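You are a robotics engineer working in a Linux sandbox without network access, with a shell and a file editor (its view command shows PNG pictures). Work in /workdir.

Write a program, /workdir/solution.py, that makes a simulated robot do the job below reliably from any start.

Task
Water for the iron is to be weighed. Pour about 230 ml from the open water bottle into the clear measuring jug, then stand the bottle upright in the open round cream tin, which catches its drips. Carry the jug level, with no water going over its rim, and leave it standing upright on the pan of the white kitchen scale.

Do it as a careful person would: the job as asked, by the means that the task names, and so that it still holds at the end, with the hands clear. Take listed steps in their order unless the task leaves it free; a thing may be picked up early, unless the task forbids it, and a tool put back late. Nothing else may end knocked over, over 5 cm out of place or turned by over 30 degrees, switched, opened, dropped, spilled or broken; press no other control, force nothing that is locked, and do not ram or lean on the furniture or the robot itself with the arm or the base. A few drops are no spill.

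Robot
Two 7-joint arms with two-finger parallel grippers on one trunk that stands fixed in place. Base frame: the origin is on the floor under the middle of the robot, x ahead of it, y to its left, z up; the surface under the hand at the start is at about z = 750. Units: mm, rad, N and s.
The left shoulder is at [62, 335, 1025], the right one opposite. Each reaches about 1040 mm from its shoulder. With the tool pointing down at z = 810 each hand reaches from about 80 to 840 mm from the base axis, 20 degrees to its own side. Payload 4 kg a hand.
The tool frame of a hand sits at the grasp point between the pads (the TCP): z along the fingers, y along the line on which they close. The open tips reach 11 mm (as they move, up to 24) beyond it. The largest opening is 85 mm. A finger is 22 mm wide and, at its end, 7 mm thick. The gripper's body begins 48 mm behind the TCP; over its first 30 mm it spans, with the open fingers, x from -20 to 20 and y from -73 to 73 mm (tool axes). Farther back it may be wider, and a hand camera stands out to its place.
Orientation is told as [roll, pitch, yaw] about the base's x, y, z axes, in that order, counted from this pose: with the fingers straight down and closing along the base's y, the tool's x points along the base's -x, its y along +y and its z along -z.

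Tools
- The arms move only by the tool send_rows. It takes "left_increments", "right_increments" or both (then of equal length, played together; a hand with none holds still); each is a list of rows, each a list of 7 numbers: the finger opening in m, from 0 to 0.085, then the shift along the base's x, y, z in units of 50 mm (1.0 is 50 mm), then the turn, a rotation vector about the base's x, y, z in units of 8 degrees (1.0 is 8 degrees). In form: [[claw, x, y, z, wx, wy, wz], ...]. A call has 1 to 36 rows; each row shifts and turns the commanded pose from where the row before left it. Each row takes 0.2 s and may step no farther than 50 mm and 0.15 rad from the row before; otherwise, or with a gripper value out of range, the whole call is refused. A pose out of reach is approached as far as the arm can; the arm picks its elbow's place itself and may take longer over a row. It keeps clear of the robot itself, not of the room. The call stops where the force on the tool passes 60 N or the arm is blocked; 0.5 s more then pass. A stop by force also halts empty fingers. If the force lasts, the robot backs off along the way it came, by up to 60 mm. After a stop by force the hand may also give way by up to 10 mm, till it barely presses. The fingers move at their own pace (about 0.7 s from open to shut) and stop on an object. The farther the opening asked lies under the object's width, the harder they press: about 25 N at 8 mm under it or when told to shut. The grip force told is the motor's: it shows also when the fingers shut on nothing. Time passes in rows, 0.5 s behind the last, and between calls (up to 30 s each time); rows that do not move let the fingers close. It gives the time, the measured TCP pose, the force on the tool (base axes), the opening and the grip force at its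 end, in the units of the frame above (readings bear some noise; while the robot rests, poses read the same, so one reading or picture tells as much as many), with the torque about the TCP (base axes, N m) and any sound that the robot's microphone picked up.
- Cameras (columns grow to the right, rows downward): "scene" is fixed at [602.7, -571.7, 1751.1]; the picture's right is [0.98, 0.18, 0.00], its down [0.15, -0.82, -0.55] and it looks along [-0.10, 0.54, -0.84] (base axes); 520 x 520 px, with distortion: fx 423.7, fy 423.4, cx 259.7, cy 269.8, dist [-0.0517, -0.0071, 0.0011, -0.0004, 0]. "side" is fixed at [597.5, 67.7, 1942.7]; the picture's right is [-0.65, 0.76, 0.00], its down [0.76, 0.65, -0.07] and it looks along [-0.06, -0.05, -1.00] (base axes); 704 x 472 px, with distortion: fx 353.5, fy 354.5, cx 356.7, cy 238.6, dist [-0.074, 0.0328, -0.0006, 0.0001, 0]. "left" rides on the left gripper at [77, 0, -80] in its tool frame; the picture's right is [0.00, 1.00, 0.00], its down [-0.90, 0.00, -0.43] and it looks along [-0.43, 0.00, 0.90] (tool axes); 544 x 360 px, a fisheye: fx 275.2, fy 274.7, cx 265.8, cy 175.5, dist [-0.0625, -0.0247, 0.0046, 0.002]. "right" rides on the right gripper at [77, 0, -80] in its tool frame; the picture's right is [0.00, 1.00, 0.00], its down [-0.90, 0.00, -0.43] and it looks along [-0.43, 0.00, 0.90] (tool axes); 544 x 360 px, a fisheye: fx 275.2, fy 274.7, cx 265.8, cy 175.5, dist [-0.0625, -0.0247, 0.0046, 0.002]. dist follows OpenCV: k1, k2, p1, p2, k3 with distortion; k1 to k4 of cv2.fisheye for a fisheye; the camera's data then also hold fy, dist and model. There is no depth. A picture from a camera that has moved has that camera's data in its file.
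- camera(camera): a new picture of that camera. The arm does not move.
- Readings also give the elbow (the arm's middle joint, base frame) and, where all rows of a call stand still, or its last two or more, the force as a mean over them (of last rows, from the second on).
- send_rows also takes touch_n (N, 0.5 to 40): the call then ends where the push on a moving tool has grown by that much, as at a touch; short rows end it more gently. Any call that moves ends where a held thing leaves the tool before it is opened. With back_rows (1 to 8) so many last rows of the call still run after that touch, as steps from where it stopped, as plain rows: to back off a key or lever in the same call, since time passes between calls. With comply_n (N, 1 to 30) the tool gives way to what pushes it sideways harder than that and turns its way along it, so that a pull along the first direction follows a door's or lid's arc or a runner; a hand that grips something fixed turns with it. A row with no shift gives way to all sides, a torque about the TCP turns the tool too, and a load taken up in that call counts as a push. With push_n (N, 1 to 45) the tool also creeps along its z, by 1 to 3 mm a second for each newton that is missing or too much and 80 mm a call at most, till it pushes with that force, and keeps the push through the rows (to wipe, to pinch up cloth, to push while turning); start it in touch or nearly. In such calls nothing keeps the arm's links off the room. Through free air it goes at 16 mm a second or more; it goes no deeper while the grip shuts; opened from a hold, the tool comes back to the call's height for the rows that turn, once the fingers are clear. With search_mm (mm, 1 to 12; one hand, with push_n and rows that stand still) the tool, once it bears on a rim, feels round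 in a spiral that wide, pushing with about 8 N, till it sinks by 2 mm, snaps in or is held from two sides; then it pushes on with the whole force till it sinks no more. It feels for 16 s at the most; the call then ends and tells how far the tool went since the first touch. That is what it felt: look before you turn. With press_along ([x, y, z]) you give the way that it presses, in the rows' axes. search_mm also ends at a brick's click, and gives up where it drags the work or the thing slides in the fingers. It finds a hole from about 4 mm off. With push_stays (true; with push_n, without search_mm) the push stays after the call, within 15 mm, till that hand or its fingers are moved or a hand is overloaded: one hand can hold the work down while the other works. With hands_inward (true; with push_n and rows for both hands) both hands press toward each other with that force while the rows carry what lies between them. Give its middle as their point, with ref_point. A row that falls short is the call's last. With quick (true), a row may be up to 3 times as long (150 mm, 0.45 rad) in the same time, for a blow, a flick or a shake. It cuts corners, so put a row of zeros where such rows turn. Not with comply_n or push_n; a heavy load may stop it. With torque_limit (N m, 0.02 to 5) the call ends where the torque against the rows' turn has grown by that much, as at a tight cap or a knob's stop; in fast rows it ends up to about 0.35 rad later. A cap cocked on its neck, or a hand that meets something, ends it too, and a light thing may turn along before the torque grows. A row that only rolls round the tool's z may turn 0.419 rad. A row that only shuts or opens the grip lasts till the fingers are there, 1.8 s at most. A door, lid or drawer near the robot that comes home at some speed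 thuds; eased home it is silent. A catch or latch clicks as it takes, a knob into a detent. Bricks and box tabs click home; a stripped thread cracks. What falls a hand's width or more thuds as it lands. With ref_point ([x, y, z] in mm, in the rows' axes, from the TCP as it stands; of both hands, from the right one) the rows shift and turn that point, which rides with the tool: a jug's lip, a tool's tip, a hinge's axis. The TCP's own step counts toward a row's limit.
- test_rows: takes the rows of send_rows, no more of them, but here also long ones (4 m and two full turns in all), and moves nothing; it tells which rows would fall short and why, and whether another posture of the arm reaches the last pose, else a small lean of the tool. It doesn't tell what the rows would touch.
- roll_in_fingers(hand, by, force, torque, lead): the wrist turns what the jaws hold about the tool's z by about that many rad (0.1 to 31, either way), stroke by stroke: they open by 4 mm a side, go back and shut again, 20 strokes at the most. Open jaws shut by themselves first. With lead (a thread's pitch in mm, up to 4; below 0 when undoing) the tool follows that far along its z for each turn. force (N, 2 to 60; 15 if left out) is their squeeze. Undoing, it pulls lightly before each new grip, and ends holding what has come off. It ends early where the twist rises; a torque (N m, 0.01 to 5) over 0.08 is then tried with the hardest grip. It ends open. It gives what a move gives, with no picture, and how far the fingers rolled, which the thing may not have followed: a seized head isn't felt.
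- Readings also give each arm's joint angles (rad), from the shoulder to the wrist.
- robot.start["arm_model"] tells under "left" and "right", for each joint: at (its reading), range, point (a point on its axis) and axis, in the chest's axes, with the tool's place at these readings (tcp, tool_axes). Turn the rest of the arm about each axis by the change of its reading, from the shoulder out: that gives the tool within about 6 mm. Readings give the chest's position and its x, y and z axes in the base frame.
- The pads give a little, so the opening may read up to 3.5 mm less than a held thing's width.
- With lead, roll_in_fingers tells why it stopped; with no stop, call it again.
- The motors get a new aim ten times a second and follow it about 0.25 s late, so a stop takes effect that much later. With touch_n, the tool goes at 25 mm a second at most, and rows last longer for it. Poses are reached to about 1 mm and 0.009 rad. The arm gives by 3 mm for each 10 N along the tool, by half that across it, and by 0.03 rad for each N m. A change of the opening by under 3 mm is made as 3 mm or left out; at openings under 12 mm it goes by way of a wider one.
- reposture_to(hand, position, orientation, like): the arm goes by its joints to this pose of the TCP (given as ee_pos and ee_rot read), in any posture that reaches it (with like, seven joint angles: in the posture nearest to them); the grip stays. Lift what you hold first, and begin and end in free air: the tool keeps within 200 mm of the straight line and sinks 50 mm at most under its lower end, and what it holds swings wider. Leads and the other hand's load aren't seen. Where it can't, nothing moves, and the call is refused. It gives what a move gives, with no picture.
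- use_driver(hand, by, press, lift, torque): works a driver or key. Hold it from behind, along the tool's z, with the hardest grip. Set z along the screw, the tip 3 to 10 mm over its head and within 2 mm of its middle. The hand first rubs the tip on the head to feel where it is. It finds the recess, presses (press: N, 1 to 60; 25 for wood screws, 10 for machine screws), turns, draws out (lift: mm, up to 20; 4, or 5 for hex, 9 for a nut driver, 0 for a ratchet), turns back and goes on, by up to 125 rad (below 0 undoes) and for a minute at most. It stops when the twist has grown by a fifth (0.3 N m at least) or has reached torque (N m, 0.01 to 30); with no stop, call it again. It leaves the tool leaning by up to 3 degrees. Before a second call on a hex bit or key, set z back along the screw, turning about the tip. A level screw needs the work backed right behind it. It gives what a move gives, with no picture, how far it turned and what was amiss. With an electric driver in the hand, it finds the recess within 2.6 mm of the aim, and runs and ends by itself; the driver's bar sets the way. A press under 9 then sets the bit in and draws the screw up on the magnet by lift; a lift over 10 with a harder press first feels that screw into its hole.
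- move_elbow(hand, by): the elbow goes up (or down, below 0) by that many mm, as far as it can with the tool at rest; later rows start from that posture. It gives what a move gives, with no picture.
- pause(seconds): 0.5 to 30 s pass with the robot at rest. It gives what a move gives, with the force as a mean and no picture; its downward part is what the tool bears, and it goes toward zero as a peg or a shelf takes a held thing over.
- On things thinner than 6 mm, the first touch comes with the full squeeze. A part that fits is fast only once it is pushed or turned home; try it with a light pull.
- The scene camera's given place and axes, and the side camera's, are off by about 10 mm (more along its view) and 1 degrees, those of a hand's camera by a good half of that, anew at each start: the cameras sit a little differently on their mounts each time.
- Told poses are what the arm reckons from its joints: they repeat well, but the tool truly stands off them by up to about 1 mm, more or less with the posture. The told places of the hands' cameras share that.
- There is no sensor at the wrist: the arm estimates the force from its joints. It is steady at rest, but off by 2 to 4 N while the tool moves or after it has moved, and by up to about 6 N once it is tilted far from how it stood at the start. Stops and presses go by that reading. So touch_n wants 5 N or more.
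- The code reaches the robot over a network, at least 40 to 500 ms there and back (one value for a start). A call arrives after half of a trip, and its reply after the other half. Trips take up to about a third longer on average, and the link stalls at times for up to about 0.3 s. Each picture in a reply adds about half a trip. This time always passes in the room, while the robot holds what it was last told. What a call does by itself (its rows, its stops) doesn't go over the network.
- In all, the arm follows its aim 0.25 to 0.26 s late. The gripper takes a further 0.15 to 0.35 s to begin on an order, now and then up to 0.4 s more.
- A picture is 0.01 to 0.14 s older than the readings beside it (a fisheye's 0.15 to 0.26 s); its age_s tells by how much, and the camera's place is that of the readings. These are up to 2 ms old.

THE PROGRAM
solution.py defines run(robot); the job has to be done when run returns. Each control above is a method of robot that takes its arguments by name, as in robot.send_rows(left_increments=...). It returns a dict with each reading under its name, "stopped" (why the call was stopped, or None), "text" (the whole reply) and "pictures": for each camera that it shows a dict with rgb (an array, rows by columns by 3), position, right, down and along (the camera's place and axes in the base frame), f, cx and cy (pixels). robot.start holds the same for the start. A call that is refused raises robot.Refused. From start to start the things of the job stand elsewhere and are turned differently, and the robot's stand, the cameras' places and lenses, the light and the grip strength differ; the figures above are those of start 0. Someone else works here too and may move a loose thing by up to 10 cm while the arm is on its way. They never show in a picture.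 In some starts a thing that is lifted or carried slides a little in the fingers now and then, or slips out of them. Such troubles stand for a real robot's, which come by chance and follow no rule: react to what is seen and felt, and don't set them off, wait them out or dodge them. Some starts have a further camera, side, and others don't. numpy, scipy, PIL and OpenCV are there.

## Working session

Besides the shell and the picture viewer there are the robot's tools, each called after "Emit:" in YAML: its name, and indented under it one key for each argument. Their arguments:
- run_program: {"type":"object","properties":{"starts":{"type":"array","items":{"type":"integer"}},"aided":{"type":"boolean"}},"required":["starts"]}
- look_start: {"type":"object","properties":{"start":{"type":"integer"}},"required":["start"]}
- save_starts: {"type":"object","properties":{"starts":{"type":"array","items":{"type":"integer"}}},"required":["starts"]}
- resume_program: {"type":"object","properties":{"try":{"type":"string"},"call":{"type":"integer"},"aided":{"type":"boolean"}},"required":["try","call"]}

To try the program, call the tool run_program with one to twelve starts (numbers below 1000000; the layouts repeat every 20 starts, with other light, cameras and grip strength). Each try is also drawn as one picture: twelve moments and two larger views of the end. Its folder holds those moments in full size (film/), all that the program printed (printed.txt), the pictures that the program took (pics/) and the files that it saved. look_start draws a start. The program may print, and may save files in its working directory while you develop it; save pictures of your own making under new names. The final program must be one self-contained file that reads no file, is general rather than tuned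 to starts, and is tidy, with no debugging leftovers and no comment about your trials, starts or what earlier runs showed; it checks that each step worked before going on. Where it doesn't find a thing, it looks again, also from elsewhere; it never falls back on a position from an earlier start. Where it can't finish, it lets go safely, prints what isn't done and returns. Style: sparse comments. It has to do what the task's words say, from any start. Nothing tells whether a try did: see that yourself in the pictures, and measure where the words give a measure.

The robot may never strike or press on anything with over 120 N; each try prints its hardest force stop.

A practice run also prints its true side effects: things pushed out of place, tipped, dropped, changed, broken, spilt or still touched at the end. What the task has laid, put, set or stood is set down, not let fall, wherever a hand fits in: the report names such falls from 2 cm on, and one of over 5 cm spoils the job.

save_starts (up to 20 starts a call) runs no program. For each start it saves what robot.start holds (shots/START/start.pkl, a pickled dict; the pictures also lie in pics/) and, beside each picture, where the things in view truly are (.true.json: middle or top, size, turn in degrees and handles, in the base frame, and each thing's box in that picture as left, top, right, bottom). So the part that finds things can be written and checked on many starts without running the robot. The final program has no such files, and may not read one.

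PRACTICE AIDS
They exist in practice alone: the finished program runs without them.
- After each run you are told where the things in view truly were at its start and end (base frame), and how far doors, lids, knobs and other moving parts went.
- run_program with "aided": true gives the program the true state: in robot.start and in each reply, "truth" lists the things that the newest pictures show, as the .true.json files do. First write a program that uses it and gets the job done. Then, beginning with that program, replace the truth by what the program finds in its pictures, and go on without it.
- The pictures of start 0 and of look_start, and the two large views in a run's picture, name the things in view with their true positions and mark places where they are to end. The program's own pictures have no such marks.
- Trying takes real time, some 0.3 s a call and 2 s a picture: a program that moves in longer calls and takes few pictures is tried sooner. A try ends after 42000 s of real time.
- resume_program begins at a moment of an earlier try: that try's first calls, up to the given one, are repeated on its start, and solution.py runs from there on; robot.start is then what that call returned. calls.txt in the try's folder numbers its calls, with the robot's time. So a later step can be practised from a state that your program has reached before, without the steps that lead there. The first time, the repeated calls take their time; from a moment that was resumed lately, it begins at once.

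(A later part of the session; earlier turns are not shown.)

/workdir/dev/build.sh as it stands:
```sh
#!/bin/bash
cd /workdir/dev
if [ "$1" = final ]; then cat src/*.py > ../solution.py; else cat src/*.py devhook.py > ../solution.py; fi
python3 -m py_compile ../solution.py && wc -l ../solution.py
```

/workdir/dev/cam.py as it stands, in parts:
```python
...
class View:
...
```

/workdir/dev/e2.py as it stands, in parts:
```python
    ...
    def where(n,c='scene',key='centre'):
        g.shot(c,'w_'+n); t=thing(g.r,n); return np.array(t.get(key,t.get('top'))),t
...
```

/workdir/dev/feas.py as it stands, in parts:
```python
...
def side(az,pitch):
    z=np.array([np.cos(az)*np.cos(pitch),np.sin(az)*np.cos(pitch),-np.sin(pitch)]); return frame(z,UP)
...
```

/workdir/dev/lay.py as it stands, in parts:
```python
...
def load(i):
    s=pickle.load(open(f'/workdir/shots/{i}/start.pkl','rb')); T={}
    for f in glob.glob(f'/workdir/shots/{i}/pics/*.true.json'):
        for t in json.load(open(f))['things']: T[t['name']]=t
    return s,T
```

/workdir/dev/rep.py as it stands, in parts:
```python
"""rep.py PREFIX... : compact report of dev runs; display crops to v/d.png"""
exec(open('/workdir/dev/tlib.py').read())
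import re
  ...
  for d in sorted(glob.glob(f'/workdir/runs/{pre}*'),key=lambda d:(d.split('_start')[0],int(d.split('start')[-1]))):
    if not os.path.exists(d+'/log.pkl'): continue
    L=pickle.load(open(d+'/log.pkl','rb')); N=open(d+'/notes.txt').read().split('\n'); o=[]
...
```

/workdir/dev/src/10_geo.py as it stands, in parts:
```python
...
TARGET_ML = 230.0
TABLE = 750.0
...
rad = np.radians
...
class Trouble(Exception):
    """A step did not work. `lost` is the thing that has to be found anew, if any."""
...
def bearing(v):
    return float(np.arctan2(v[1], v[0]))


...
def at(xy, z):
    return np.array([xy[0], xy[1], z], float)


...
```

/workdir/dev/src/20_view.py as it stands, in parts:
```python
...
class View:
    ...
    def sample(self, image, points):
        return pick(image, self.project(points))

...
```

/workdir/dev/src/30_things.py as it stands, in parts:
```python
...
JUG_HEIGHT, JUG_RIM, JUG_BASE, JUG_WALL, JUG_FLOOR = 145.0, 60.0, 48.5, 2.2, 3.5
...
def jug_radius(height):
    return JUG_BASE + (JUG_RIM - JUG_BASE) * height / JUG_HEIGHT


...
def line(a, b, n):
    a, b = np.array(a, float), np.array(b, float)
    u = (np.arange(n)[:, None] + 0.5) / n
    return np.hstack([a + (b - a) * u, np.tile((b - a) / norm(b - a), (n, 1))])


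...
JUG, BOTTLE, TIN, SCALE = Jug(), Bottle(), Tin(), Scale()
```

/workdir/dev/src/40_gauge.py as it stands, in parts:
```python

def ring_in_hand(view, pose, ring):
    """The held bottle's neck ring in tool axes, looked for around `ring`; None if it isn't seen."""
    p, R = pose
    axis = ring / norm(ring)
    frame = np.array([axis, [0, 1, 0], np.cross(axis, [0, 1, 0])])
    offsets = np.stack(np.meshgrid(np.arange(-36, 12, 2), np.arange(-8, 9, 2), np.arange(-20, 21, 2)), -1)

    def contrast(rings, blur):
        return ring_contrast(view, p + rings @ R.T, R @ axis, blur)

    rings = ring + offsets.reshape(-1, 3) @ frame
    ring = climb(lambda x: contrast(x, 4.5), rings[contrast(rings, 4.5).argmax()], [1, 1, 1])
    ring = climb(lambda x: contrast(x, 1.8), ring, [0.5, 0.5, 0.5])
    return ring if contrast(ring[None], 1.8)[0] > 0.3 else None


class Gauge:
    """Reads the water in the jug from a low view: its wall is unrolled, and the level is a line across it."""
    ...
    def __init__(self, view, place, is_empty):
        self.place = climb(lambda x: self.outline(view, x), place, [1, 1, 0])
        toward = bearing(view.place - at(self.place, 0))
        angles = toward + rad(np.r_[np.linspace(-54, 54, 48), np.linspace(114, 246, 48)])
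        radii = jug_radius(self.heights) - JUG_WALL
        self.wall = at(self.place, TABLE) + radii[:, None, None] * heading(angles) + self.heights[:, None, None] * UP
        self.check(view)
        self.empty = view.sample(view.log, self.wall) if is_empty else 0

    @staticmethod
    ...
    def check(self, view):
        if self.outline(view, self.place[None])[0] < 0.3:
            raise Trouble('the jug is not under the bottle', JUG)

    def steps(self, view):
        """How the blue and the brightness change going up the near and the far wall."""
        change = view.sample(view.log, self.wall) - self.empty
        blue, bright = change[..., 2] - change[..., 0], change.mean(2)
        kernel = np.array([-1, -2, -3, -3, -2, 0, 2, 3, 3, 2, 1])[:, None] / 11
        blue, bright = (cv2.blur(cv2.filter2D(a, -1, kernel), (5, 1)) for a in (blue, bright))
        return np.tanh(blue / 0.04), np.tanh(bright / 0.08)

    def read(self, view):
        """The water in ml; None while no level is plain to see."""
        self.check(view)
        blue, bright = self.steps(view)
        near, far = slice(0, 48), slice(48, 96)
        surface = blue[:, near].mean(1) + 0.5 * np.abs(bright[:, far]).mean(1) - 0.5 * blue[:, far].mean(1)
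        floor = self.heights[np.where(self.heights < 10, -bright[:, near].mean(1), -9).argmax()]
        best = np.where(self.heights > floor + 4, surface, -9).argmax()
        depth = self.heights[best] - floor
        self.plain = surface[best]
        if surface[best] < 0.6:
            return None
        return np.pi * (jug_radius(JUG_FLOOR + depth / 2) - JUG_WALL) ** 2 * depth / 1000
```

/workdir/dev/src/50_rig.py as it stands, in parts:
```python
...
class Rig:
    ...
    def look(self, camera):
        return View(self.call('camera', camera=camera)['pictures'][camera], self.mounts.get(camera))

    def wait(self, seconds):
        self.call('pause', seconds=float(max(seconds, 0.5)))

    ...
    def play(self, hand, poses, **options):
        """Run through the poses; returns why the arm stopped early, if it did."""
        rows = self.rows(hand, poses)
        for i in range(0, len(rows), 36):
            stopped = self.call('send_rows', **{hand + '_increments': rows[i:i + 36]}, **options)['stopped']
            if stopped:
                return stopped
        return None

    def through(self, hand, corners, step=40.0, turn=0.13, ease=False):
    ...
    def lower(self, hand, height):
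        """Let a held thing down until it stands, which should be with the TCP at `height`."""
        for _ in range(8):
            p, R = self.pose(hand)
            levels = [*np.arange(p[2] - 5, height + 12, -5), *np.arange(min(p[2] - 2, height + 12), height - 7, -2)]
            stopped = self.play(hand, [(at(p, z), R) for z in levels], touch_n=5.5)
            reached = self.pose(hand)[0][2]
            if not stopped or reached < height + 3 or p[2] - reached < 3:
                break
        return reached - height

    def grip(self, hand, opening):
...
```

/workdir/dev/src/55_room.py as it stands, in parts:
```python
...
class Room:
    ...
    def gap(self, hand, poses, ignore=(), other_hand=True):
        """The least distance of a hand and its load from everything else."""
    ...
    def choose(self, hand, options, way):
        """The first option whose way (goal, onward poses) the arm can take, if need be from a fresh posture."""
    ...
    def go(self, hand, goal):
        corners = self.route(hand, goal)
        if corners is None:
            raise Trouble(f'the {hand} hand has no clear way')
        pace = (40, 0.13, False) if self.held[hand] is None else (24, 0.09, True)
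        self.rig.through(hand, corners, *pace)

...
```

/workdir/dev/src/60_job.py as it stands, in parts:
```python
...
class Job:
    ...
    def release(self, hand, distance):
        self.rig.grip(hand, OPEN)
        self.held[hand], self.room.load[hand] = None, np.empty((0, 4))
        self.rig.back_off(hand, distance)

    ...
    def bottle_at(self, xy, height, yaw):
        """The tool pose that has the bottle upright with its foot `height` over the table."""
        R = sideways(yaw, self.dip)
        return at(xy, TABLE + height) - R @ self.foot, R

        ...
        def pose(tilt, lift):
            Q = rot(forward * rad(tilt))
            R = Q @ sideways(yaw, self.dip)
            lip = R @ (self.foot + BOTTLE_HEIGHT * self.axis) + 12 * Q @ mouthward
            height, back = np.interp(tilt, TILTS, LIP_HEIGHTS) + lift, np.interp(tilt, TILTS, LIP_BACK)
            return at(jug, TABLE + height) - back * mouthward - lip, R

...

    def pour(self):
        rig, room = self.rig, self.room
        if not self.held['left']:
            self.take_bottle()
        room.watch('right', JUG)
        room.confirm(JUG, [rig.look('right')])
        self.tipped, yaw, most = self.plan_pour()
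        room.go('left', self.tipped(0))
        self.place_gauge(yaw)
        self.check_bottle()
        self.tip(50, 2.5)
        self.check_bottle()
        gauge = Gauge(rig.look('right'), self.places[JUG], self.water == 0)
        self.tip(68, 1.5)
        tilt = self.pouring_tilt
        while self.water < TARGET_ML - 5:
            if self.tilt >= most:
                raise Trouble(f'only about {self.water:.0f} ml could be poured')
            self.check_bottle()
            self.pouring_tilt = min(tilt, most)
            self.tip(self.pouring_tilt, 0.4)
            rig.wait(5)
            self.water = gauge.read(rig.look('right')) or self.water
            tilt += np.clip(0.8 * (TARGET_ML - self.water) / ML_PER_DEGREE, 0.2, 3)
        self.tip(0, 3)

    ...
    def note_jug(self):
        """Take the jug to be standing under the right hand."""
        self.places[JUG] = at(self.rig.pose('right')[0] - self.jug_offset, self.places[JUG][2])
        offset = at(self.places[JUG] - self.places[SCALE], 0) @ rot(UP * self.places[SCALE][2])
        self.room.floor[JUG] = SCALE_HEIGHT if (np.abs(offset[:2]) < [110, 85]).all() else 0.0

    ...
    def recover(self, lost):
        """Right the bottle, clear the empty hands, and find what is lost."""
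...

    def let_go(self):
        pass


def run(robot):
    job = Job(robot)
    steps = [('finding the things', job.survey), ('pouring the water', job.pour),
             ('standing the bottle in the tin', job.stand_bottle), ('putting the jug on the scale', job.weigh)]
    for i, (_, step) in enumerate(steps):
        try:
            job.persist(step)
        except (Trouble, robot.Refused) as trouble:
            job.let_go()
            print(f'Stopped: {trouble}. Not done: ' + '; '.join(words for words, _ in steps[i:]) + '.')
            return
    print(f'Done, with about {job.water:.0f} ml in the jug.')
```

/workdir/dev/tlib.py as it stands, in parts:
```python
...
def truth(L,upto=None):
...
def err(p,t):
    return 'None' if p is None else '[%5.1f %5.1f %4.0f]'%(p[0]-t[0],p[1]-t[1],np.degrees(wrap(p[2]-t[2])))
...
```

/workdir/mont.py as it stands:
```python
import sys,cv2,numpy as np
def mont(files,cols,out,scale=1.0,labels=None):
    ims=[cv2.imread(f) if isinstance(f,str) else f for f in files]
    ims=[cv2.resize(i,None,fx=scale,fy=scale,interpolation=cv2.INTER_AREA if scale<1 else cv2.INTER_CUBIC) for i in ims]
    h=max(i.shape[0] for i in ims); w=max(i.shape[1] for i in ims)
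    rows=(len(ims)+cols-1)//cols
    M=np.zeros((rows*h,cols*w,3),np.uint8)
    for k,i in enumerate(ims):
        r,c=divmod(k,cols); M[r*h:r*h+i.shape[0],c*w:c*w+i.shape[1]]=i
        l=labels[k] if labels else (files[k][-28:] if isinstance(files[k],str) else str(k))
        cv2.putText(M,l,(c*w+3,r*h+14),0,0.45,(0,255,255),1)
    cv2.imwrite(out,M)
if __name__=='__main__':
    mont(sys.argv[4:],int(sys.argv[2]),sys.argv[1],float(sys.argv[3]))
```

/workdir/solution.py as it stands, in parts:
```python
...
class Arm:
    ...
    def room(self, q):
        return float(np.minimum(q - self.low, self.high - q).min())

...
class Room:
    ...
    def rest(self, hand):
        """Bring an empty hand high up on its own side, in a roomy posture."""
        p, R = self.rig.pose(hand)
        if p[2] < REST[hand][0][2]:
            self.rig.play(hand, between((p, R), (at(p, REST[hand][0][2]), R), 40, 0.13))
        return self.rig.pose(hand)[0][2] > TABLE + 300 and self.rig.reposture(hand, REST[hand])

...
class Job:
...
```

View /workdir/v/d.png

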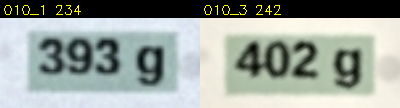

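View /workdir/runs/010_start3/film.png

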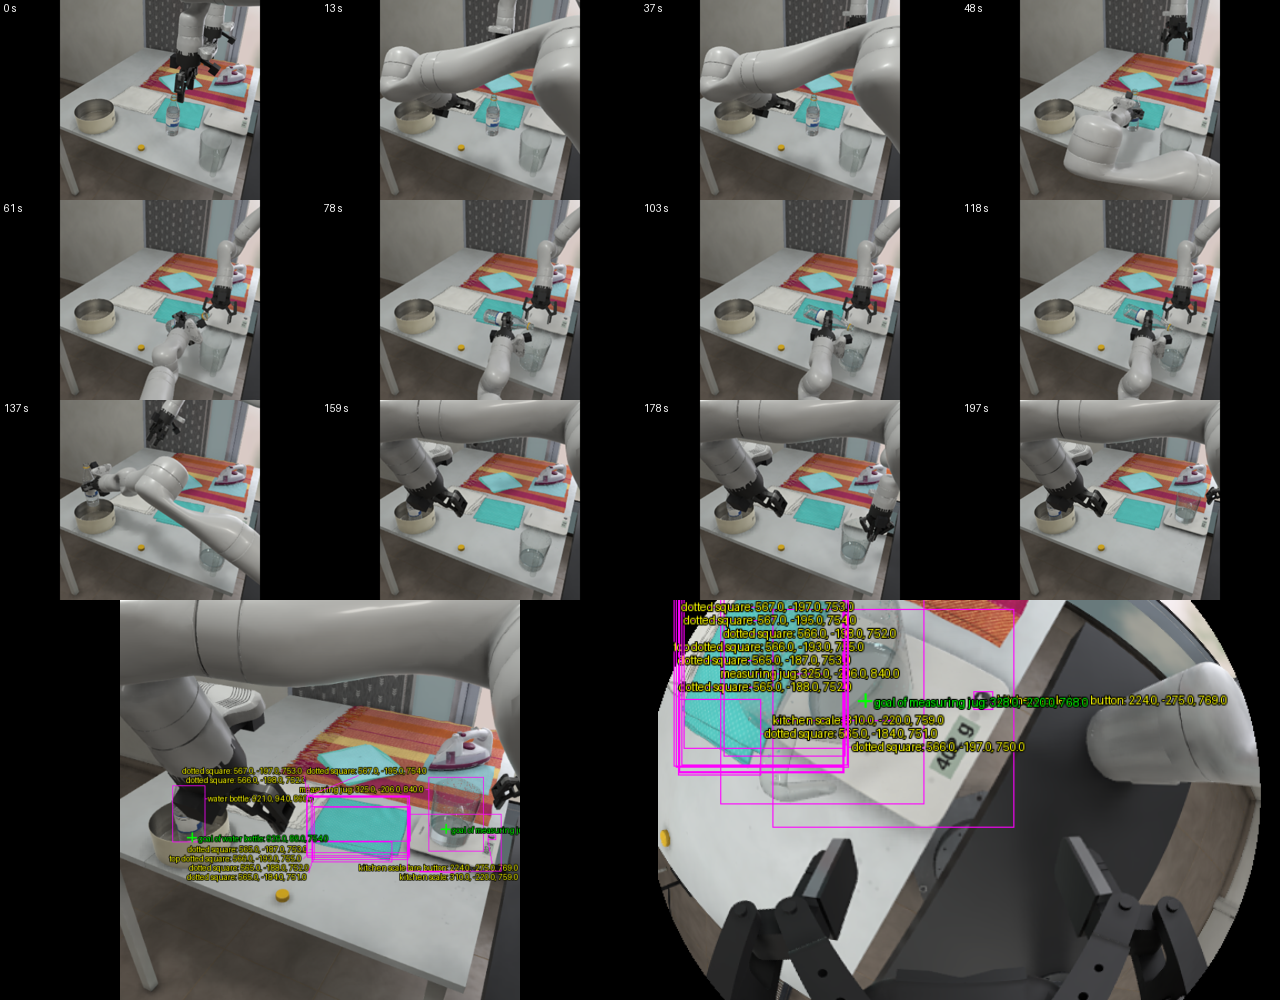

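```bash
cd /workdir/dev; ./build.sh; cat >> ../solution.py <<'E'
Job.pour = lambda self: None
Job.stand_bottle = lambda self: self.room.rest('left')
E
```

```text
1264 ../solution.py
```

Emit:
run_program:
  starts: [8]
  aided: true

```text
start 8: the program ran to its end; ended at 74 s after 44 calls; force stops 0; side effects: none; picture: runs/011_start8/film.png
truly, at the start (base frame, mm): water bottle middle [644.0, 55.0, 856.0], turned 30.0 degrees; measuring jug middle [374.0, 54.0, 822.0], turned -168.0 degrees; button tin top [878.0, 134.0, 754.0], turned 122.0 degrees; kitchen scale pan top [378.0, -170.0, 768.0], turned -90.0 degrees; kitchen scale middle [360.0, -170.0, 759.0], turned -90.0 degrees; kitchen scale tare button middle [274.0, -225.0, 769.0], slid to -0.0 (shut 0.0, open 2.0)
truly, at the end (base frame, mm): water bottle middle [644.0, 55.0, 856.0], turned 30.0 degrees; measuring jug middle [364.0, -174.0, 840.0], turned -167.0 degrees; button tin top [878.0, 134.0, 754.0], turned 122.0 degrees; kitchen scale pan top [378.0, -170.0, 768.0], turned -90.0 degrees; kitchen scale tare button middle [274.0, -225.0, 769.0], slid to -0.0 (shut 0.0, open 2.0); kitchen scale middle [360.0, -170.0, 759.0], turned -90.0 degrees
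truly, parts that move: kitchen scale tare button slides from 0 (shut) to 2 (open) mm: -0 at the start, -0 to -0 on the way, -0 at the end; iron filler flap turns from 0 (shut) to 100 (open) degrees: -0 at the start, -0 to -0 on the way, -0 at the end; iron steam knob turns from 0 (shut) to 90 (open) degrees: 0 at the start, 0 to 0 on the way, 0 at the end
Done, with about 0 ml in the jug.
```

```bash
cd /workdir/dev; python3 rep.py 011; ./build.sh
```

```text
011_start8 7s:1/1.57 8j:3/.80 9j:3/.63 10s:1/.95 11j:2/.64 11s:1/1.45 | grip 0-0 elbow 1363
1264 ../solution.py
```

View /workdir/v/d.png

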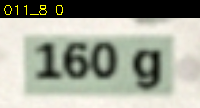

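```bash
cd /workdir/dev
cat > tg.py <<'E'
"""gauge data loader"""
exec(open('/workdir/dev/tlib.py').read())
import json
TRUE=json.load(open('/workdir/dev/true_ml.json'))
def series(d):
    L=pickle.load(open(d+'/log.pkl','rb'))
    S=[l for l in L if l['cam']=='right' and l['tag'].split()[-1].split('<')[0] in ('pour','fill') and l['tilt']>=50]
    return [(l['tilt'],View(l['pic'],l['mount'])) for l in S],S[0]['places']['jug'],truth(L[:L.index(S[0])+1]).get('jug') if S else None
E
echo '{"010_start1":233,"010_start3":242}' > true_ml.json
cat > t8.py <<'E'
exec(open('tg.py').read())
import matplotlib
E
cat > t8.py <<'E'
exec(open('tg.py').read())
ims=[];lab=[]
for d in sys.argv[1:]:
    S,p,t=series('../runs/'+d); g=Gauge(S[0][1],p,True); print(d,err(p,t),err(g.place,t))
    for tilt,v in S[-4:]:
        c=v.sample(v.log,g.wall)-g.empty; c=c[:130][::-1]
        b=np.clip(160+c*400,0,255).astype(np.uint8); e=np.clip(128+(c[...,2]-c[...,0])*1500,0,255).astype(np.uint8)
        im=cv2.resize(np.hstack([b,np.dstack([e]*3)])[:,:,::-1],None,fx=2,fy=2,interpolation=cv2.INTER_CUBIC)
        for h in range(0,60,10): cv2.line(im,(0,int((56.5-h)*4)),(12,int((56.5-h)*4)),(0,0,255),1)
        ims.append(im); lab.append('%s %.1f %.0f'%(d[-7:],tilt,g.read(v) or 0))
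mont(ims,4,'/workdir/v/a.png',1.0,lab)
E
python3 t8.py 008_start1 010_start1 010_start3
```

```text
008_start1 [ -0.9   2.4    0] [ -0.6   3.7    0]
010_start1 [ -1.6   0.9    0] [ -0.6   3.5    0]
010_start3 [ -0.7   1.7    1] [ -0.1   4.2    1]
```

View /workdir/v/a.png

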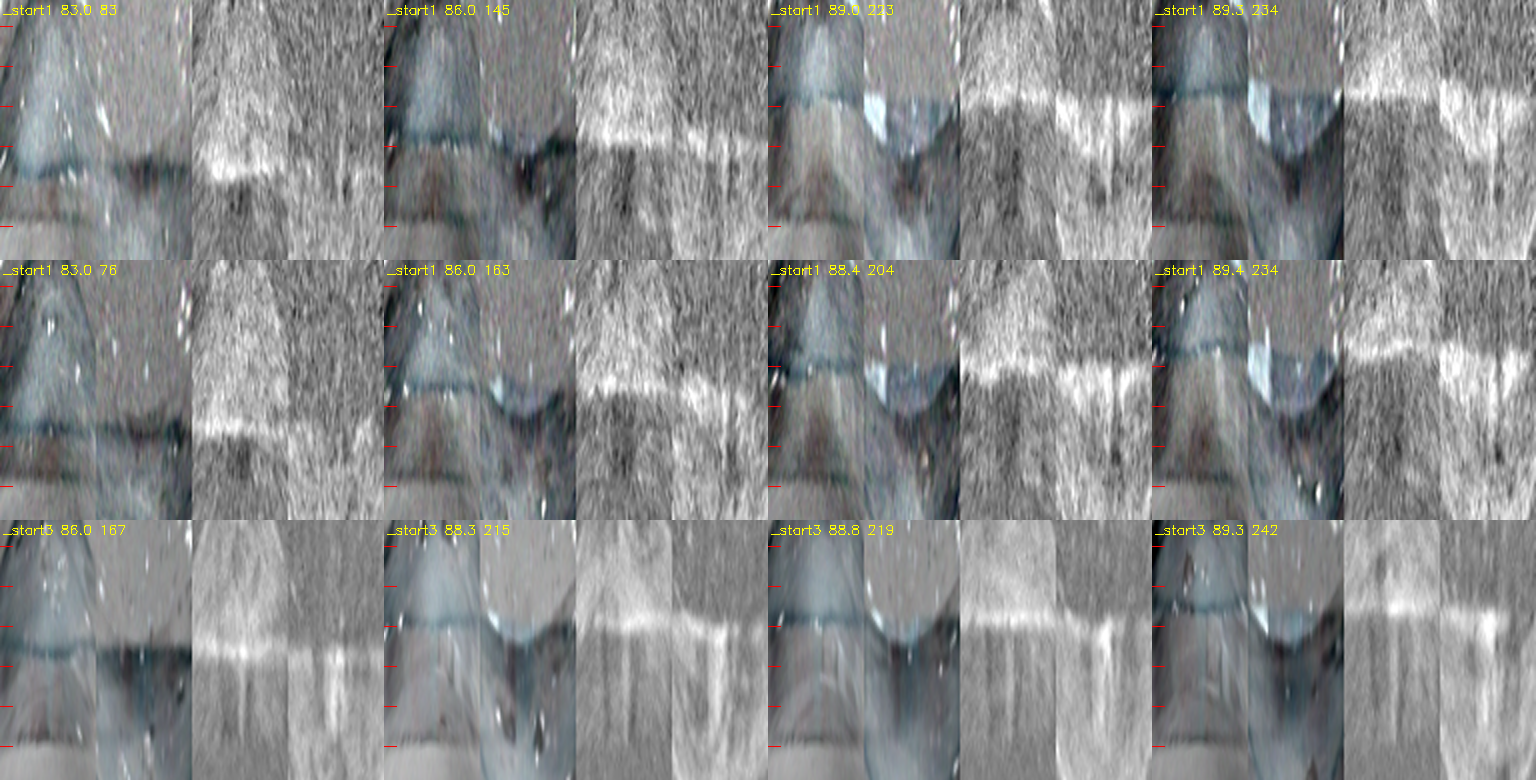

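```bash
cd /workdir/dev; python3 - <<'E'
p='src/40_gauge.py'; s=open(p).read()
a=s.index("    def steps")
s=s[:a]+'''    def steps(self, view):
        """How the blue and the brightness change going up the wall, on its near and its far side."""
        change = view.sample(view.log, self.wall) - self.empty
        kernel = np.array([-1, -2, -3, -3, -2, 0, 2, 3, 3, 2, 1])[:, None] / 11
        blue, bright = (np.tanh(cv2.blur(cv2.filter2D(a, -1, kernel), (5, 1)) / size)
                        for a, size in ((change[..., 2] - change[..., 0], 0.04), (change.mean(2), 0.08)))
        return np.split(blue, 2, 1) + np.split(bright, 2, 1)

    def top(self, profile, around):
        """The middle of a profile's peak near a height."""
        close = np.abs(self.heights - around) <= 4
        weights = np.maximum(profile[close] - 0.6 * profile[close].max(), 1e-9)
        return np.average(self.heights[close], weights=weights)

    def read(self, view):
        """The water in ml; None while no level is plain to see."""
        self.check(view)
        near_blue, far_blue, near_bright, far_bright = self.steps(view)
        near, far = near_blue.mean(1), 0.5 * (np.abs(far_bright) - far_blue).mean(1)
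        self.dark = self.dark - near_bright.mean(1)
        floor = self.top(self.dark, self.heights[np.where(self.heights < 9, self.dark, -np.inf).argmax()])
        both = np.where(self.heights > floor + 4, near + far, -np.inf)
        self.plain = both.max()
        if both.max() < 0.6:
            return None
        level = self.heights[both.argmax()]
        self.parts = floor, self.top(near, level), self.top(far, level)
        depth = (self.top(near, level) + self.top(far, level)) / 2 - floor - MENISCUS
        return np.pi * (jug_radius(JUG_FLOOR + depth / 2) - JUG_WALL) ** 2 * depth / 1000
'''
s=s.replace("        self.check(view)\n        self.empty =","        self.check(view)\n        self.dark = 0\n        self.empty =")
s=s.replace("def ring_in_hand","MENISCUS = 1.0\n\n\ndef ring_in_hand",1)
open(p,'w').write(s)
p='src/50_rig.py'; s=open(p).read()
s=s.replace("""                break
        return reached - height""","""                break
        if stopped:
            self.play(hand, [(at(p, reached - 1), R), (at(p, reached - 2), R)])
        return reached - height""")
open(p,'w').write(s)
p='src/60_job.py'; s=open(p).read()
s=s.replace("""            rig.wait(5)
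            self.water = gauge.read(rig.look('right')) or self.water
""","""            self.measure(gauge)
""")
s=s.replace("""    def pour(self):""","""    def measure(self, gauge):
        """Read the level once the flow has died down; near the mark, several times for the ripples."""
        readings = []
        for seconds in (5, 1.2, 0.9):
            self.rig.wait(seconds)
            water = gauge.read(self.rig.look('right'))
            if water is not None:
                readings.append(water)
                self.water = np.median(readings)
            if self.water < TARGET_ML - 40:
                break

    def pour(self):""")
s=s.replace("""    def let_go(self):
        pass
""","""    def let_go(self):
        \"\"\"Stand down whatever is still held, and take the hands away.\"\"\"
        for action in (lambda: self.recover(None), self.put_bottle_back, self.put_jug_down,
                       lambda: self.room.rest('left'), lambda: self.room.rest('right')):
            try:
                action()
            except (Trouble, self.rig.robot.Refused) as trouble:
                print(f'While letting go: {trouble}.')

    def put_bottle_back(self):
        if not self.held['left']:
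            return
        yaws = bearing(self.rig.pose('left')[1][:, 2]) + rad(np.array([0, -40, 40, -80]))
        spots = [(self.places[BOTTLE] + shift, yaw) for shift in ([0, 0, 0], [0, -90, 0], [90, -90, 0]) for yaw in yaws]
        spots = [(xy, yaw) for xy, yaw in spots if self.room.gap('left', [self.bottle_at(xy, 40, yaw)]) > 8]
        spot = self.room.choose('left', spots, lambda s: (self.bottle_at(s[0], 40, s[1]), [self.bottle_at(s[0], 0, s[1])]))
        if spot is None:
            raise Trouble('there is no place for the bottle, so it stays in the hand')
        self.room.go('left', self.bottle_at(spot[0], 40, spot[1]))
        self.rig.lower('left', self.bottle_at(spot[0], 0, spot[1])[0][2])
        self.places[BOTTLE] = spot[0]
        self.release('left', 130)

    def put_jug_down(self):
        if self.held['right']:
            self.rig.lower('right', TABLE + self.jug_offset[2])
            self.note_jug()
            self.release('right', 170)
""")
open(p,'w').write(s)
E
cat > t9.py <<'E'
exec(open('tg.py').read())
for d in sorted(glob.glob('../runs/0[0-9][0-9]_*')):
    n=os.path.basename(d)
    if n[:3]<'008' or not os.path.exists(d+'/notes.txt') or 'read' not in open(d+'/notes.txt').read() or (sys.argv[1:] and not n.startswith(tuple(sys.argv[1:]))): continue
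    S,p,t=series(d); g=Gauge(S[0][1],p,True); o=''
    for tilt,v in S[1:]:
        r=g.read(v); o+=' %.1f:%.0f'%(tilt,r or -1)
    print(n,o,'parts',np.array(g.parts),'true',TRUE.get(n))
M=pickle.load(open('fix0.pkl','rb'))
if not sys.argv[1:]:
  for run,tags,tr in (('006','h4 h5 h6 b1 b2 i3 i4 pend',230),('004','p84 p86 p88 p88b pend',209)):
    L=pickle.load(open(f'../runs/{run}_start0/log.pkl','rb')); D={l['tag']:l for l in L if l['cam']=='right'}
    g=Gauge(View(D['p72']['pic'],M['right']),truth(L[:3])['jug'],True)
    print(run,['%.0f'%g.read(View(D[t]['pic'],M['right'])) for t in tags.split()],np.array(g.parts),tr)
E
python3 t9.py; ./build.sh
```

```text
1264 ../solution.py  File "<stdin>", line 48
    s=s.replace("""    def pour(self):""","""    def measure(self, gauge):
                                          ^^^^^^^^^^^^^^^^^^^^^^^^^^^^^^^^
SyntaxError: invalid syntax. Perhaps you forgot a comma?
Traceback (most recent call last):
  File "/workdir/dev/t9.py", line 8, in <module>
    print(n,o,'parts',np.array(g.parts),'true',TRUE.get(n))
                               ^^^^^^^
AttributeError: 'Gauge' object has no attribute 'parts'
```

```bash
cd /workdir/dev; cat > ed.py <<'E'
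def sub(path, old, new, count=1):
    p = '/workdir/dev/' + path; s = open(p).read()
    assert old in s, 'missing in %s: %s' % (path, old[:60])
    open(p, 'w').write(s.replace(old, new, count))
def tail(path, marker, new, until=None):
    p = '/workdir/dev/' + path; s = open(p).read(); a = s.index(marker)
    open(p, 'w').write(s[:a] + new + (s[s.index(until, a + 1):] if until else ''))
E
python3 - <<'E'
from ed import *
tail('src/40_gauge.py','    def steps','''    def steps(self, view):
        """How the blue and the brightness change going up the wall, on its near and its far side."""
        change = view.sample(view.log, self.wall) - self.empty
        kernel = np.array([-1, -2, -3, -3, -2, 0, 2, 3, 3, 2, 1])[:, None] / 11
        blue, bright = (np.tanh(cv2.blur(cv2.filter2D(a, -1, kernel), (5, 1)) / size)
                        for a, size in ((change[..., 2] - change[..., 0], 0.04), (change.mean(2), 0.08)))
        return np.split(blue, 2, 1) + np.split(bright, 2, 1)

    def top(self, profile, around):
        """The middle of a profile's peak near a height."""
        close = np.abs(self.heights - around) <= 4
        weights = np.maximum(profile[close] - 0.6 * profile[close].max(), 1e-9)
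        return np.average(self.heights[close], weights=weights)

    def read(self, view):
        """The water in ml; None while no level is plain to see."""
        self.check(view)
        near_blue, far_blue, near_bright, far_bright = self.steps(view)
        near, far = near_blue.mean(1), 0.5 * (np.abs(far_bright) - far_blue).mean(1)
        self.dark = self.dark - near_bright.mean(1)
        floor = self.top(self.dark, self.heights[np.where(self.heights < 9, self.dark, -np.inf).argmax()])
        both = np.where(self.heights > floor + 4, near + far, -np.inf)
        self.plain = both.max()
        if both.max() < 0.6:
            return None
        level = self.heights[both.argmax()]
        self.parts = floor, self.top(near, level), self.top(far, level)
        depth = (self.top(near, level) + self.top(far, level)) / 2 - floor - MENISCUS
        return np.pi * (jug_radius(JUG_FLOOR + depth / 2) - JUG_WALL) ** 2 * depth / 1000
''')
sub('src/40_gauge.py',"        self.check(view)\n        self.empty =","        self.check(view)\n        self.dark = 0\n        self.empty =")
sub('src/40_gauge.py',"def ring_in_hand","MENISCUS = 1.0\n\n\ndef ring_in_hand")
sub('src/50_rig.py','''                break
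        return reached - height''','''                break
        if stopped:
            self.play(hand, [(at(p, reached - 1), R), (at(p, reached - 2), R)])
        return reached - height''')
J='src/60_job.py'
sub(J,'''            rig.wait(5)
            self.water = gauge.read(rig.look('right')) or self.water
''','''            self.measure(gauge)
''')
sub(J,'''    def pour(self):''','''    def measure(self, gauge):
        """Read the level once the flow has died down; near the mark, several times for the ripples."""
        readings = []
        for seconds in (5, 1.2, 0.9):
            self.rig.wait(seconds)
            water = gauge.read(self.rig.look('right'))
            if water is not None:
                readings.append(water)
                self.water = np.median(readings)
            if self.water < TARGET_ML - 40:
                break

    def pour(self):''')
sub(J,'''    def let_go(self):
        pass
''','''    def let_go(self):
        """Stand down whatever is still held, and take the hands away."""
        for action in (lambda: self.recover(None), self.put_bottle_back, self.put_jug_down,
                       lambda: self.room.rest('left'), lambda: self.room.rest('right')):
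            try:
                action()
            except (Trouble, self.rig.robot.Refused) as trouble:
                print(f'While letting go: {trouble}.')

    def put_bottle_back(self):
        if not self.held['left']:
            return
        yaws = bearing(self.rig.pose('left')[1][:, 2]) + rad(np.array([0, -40, 40, -80]))
        spots = [(self.places[BOTTLE] + shift, yaw) for shift in ([0, 0, 0], [0, -90, 0], [90, -90, 0]) for yaw in yaws]
        spots = [(xy, yaw) for xy, yaw in spots if self.room.gap('left', [self.bottle_at(xy, 40, yaw)]) > 8]
        spot = self.room.choose('left', spots, lambda s: (self.bottle_at(s[0], 40, s[1]), [self.bottle_at(s[0], 0, s[1])]))
        if spot is None:
            raise Trouble('there is no place for the bottle, so it stays in the hand')
        self.room.go('left', self.bottle_at(spot[0], 40, spot[1]))
        self.rig.lower('left', self.bottle_at(spot[0], 0, spot[1])[0][2])
        self.places[BOTTLE] = spot[0]
        self.release('left', 130)

    def put_jug_down(self):
        if self.held['right']:
            self.rig.lower('right', TABLE + self.jug_offset[2])
            self.note_jug()
            self.release('right', 170)
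''')
E
python3 t9.py; ./build.sh
```

```text
008_start1  80.0:33 83.0:87 86.0:141 89.0:212 89.3:227 parts [ 0.4 31.7 34.1] true None
010_start1  80.0:-1 83.0:82 86.0:158 88.4:195 89.4:224 parts [ 0.7 31.8 34. ] true 233
010_start3  80.0:-1 83.0:90 86.0:156 88.3:206 88.8:214 89.3:232 parts [ 0.2 32.8 34.3] true 242
006 ['157', '161', '164', '171', '171', '226', '232', '237'] [-0.1 32.5 34.9] 230
004 ['101', '141', '190', '203', '214'] [ 0.1 29.9 32. ] 209
1315 ../solution.py
```

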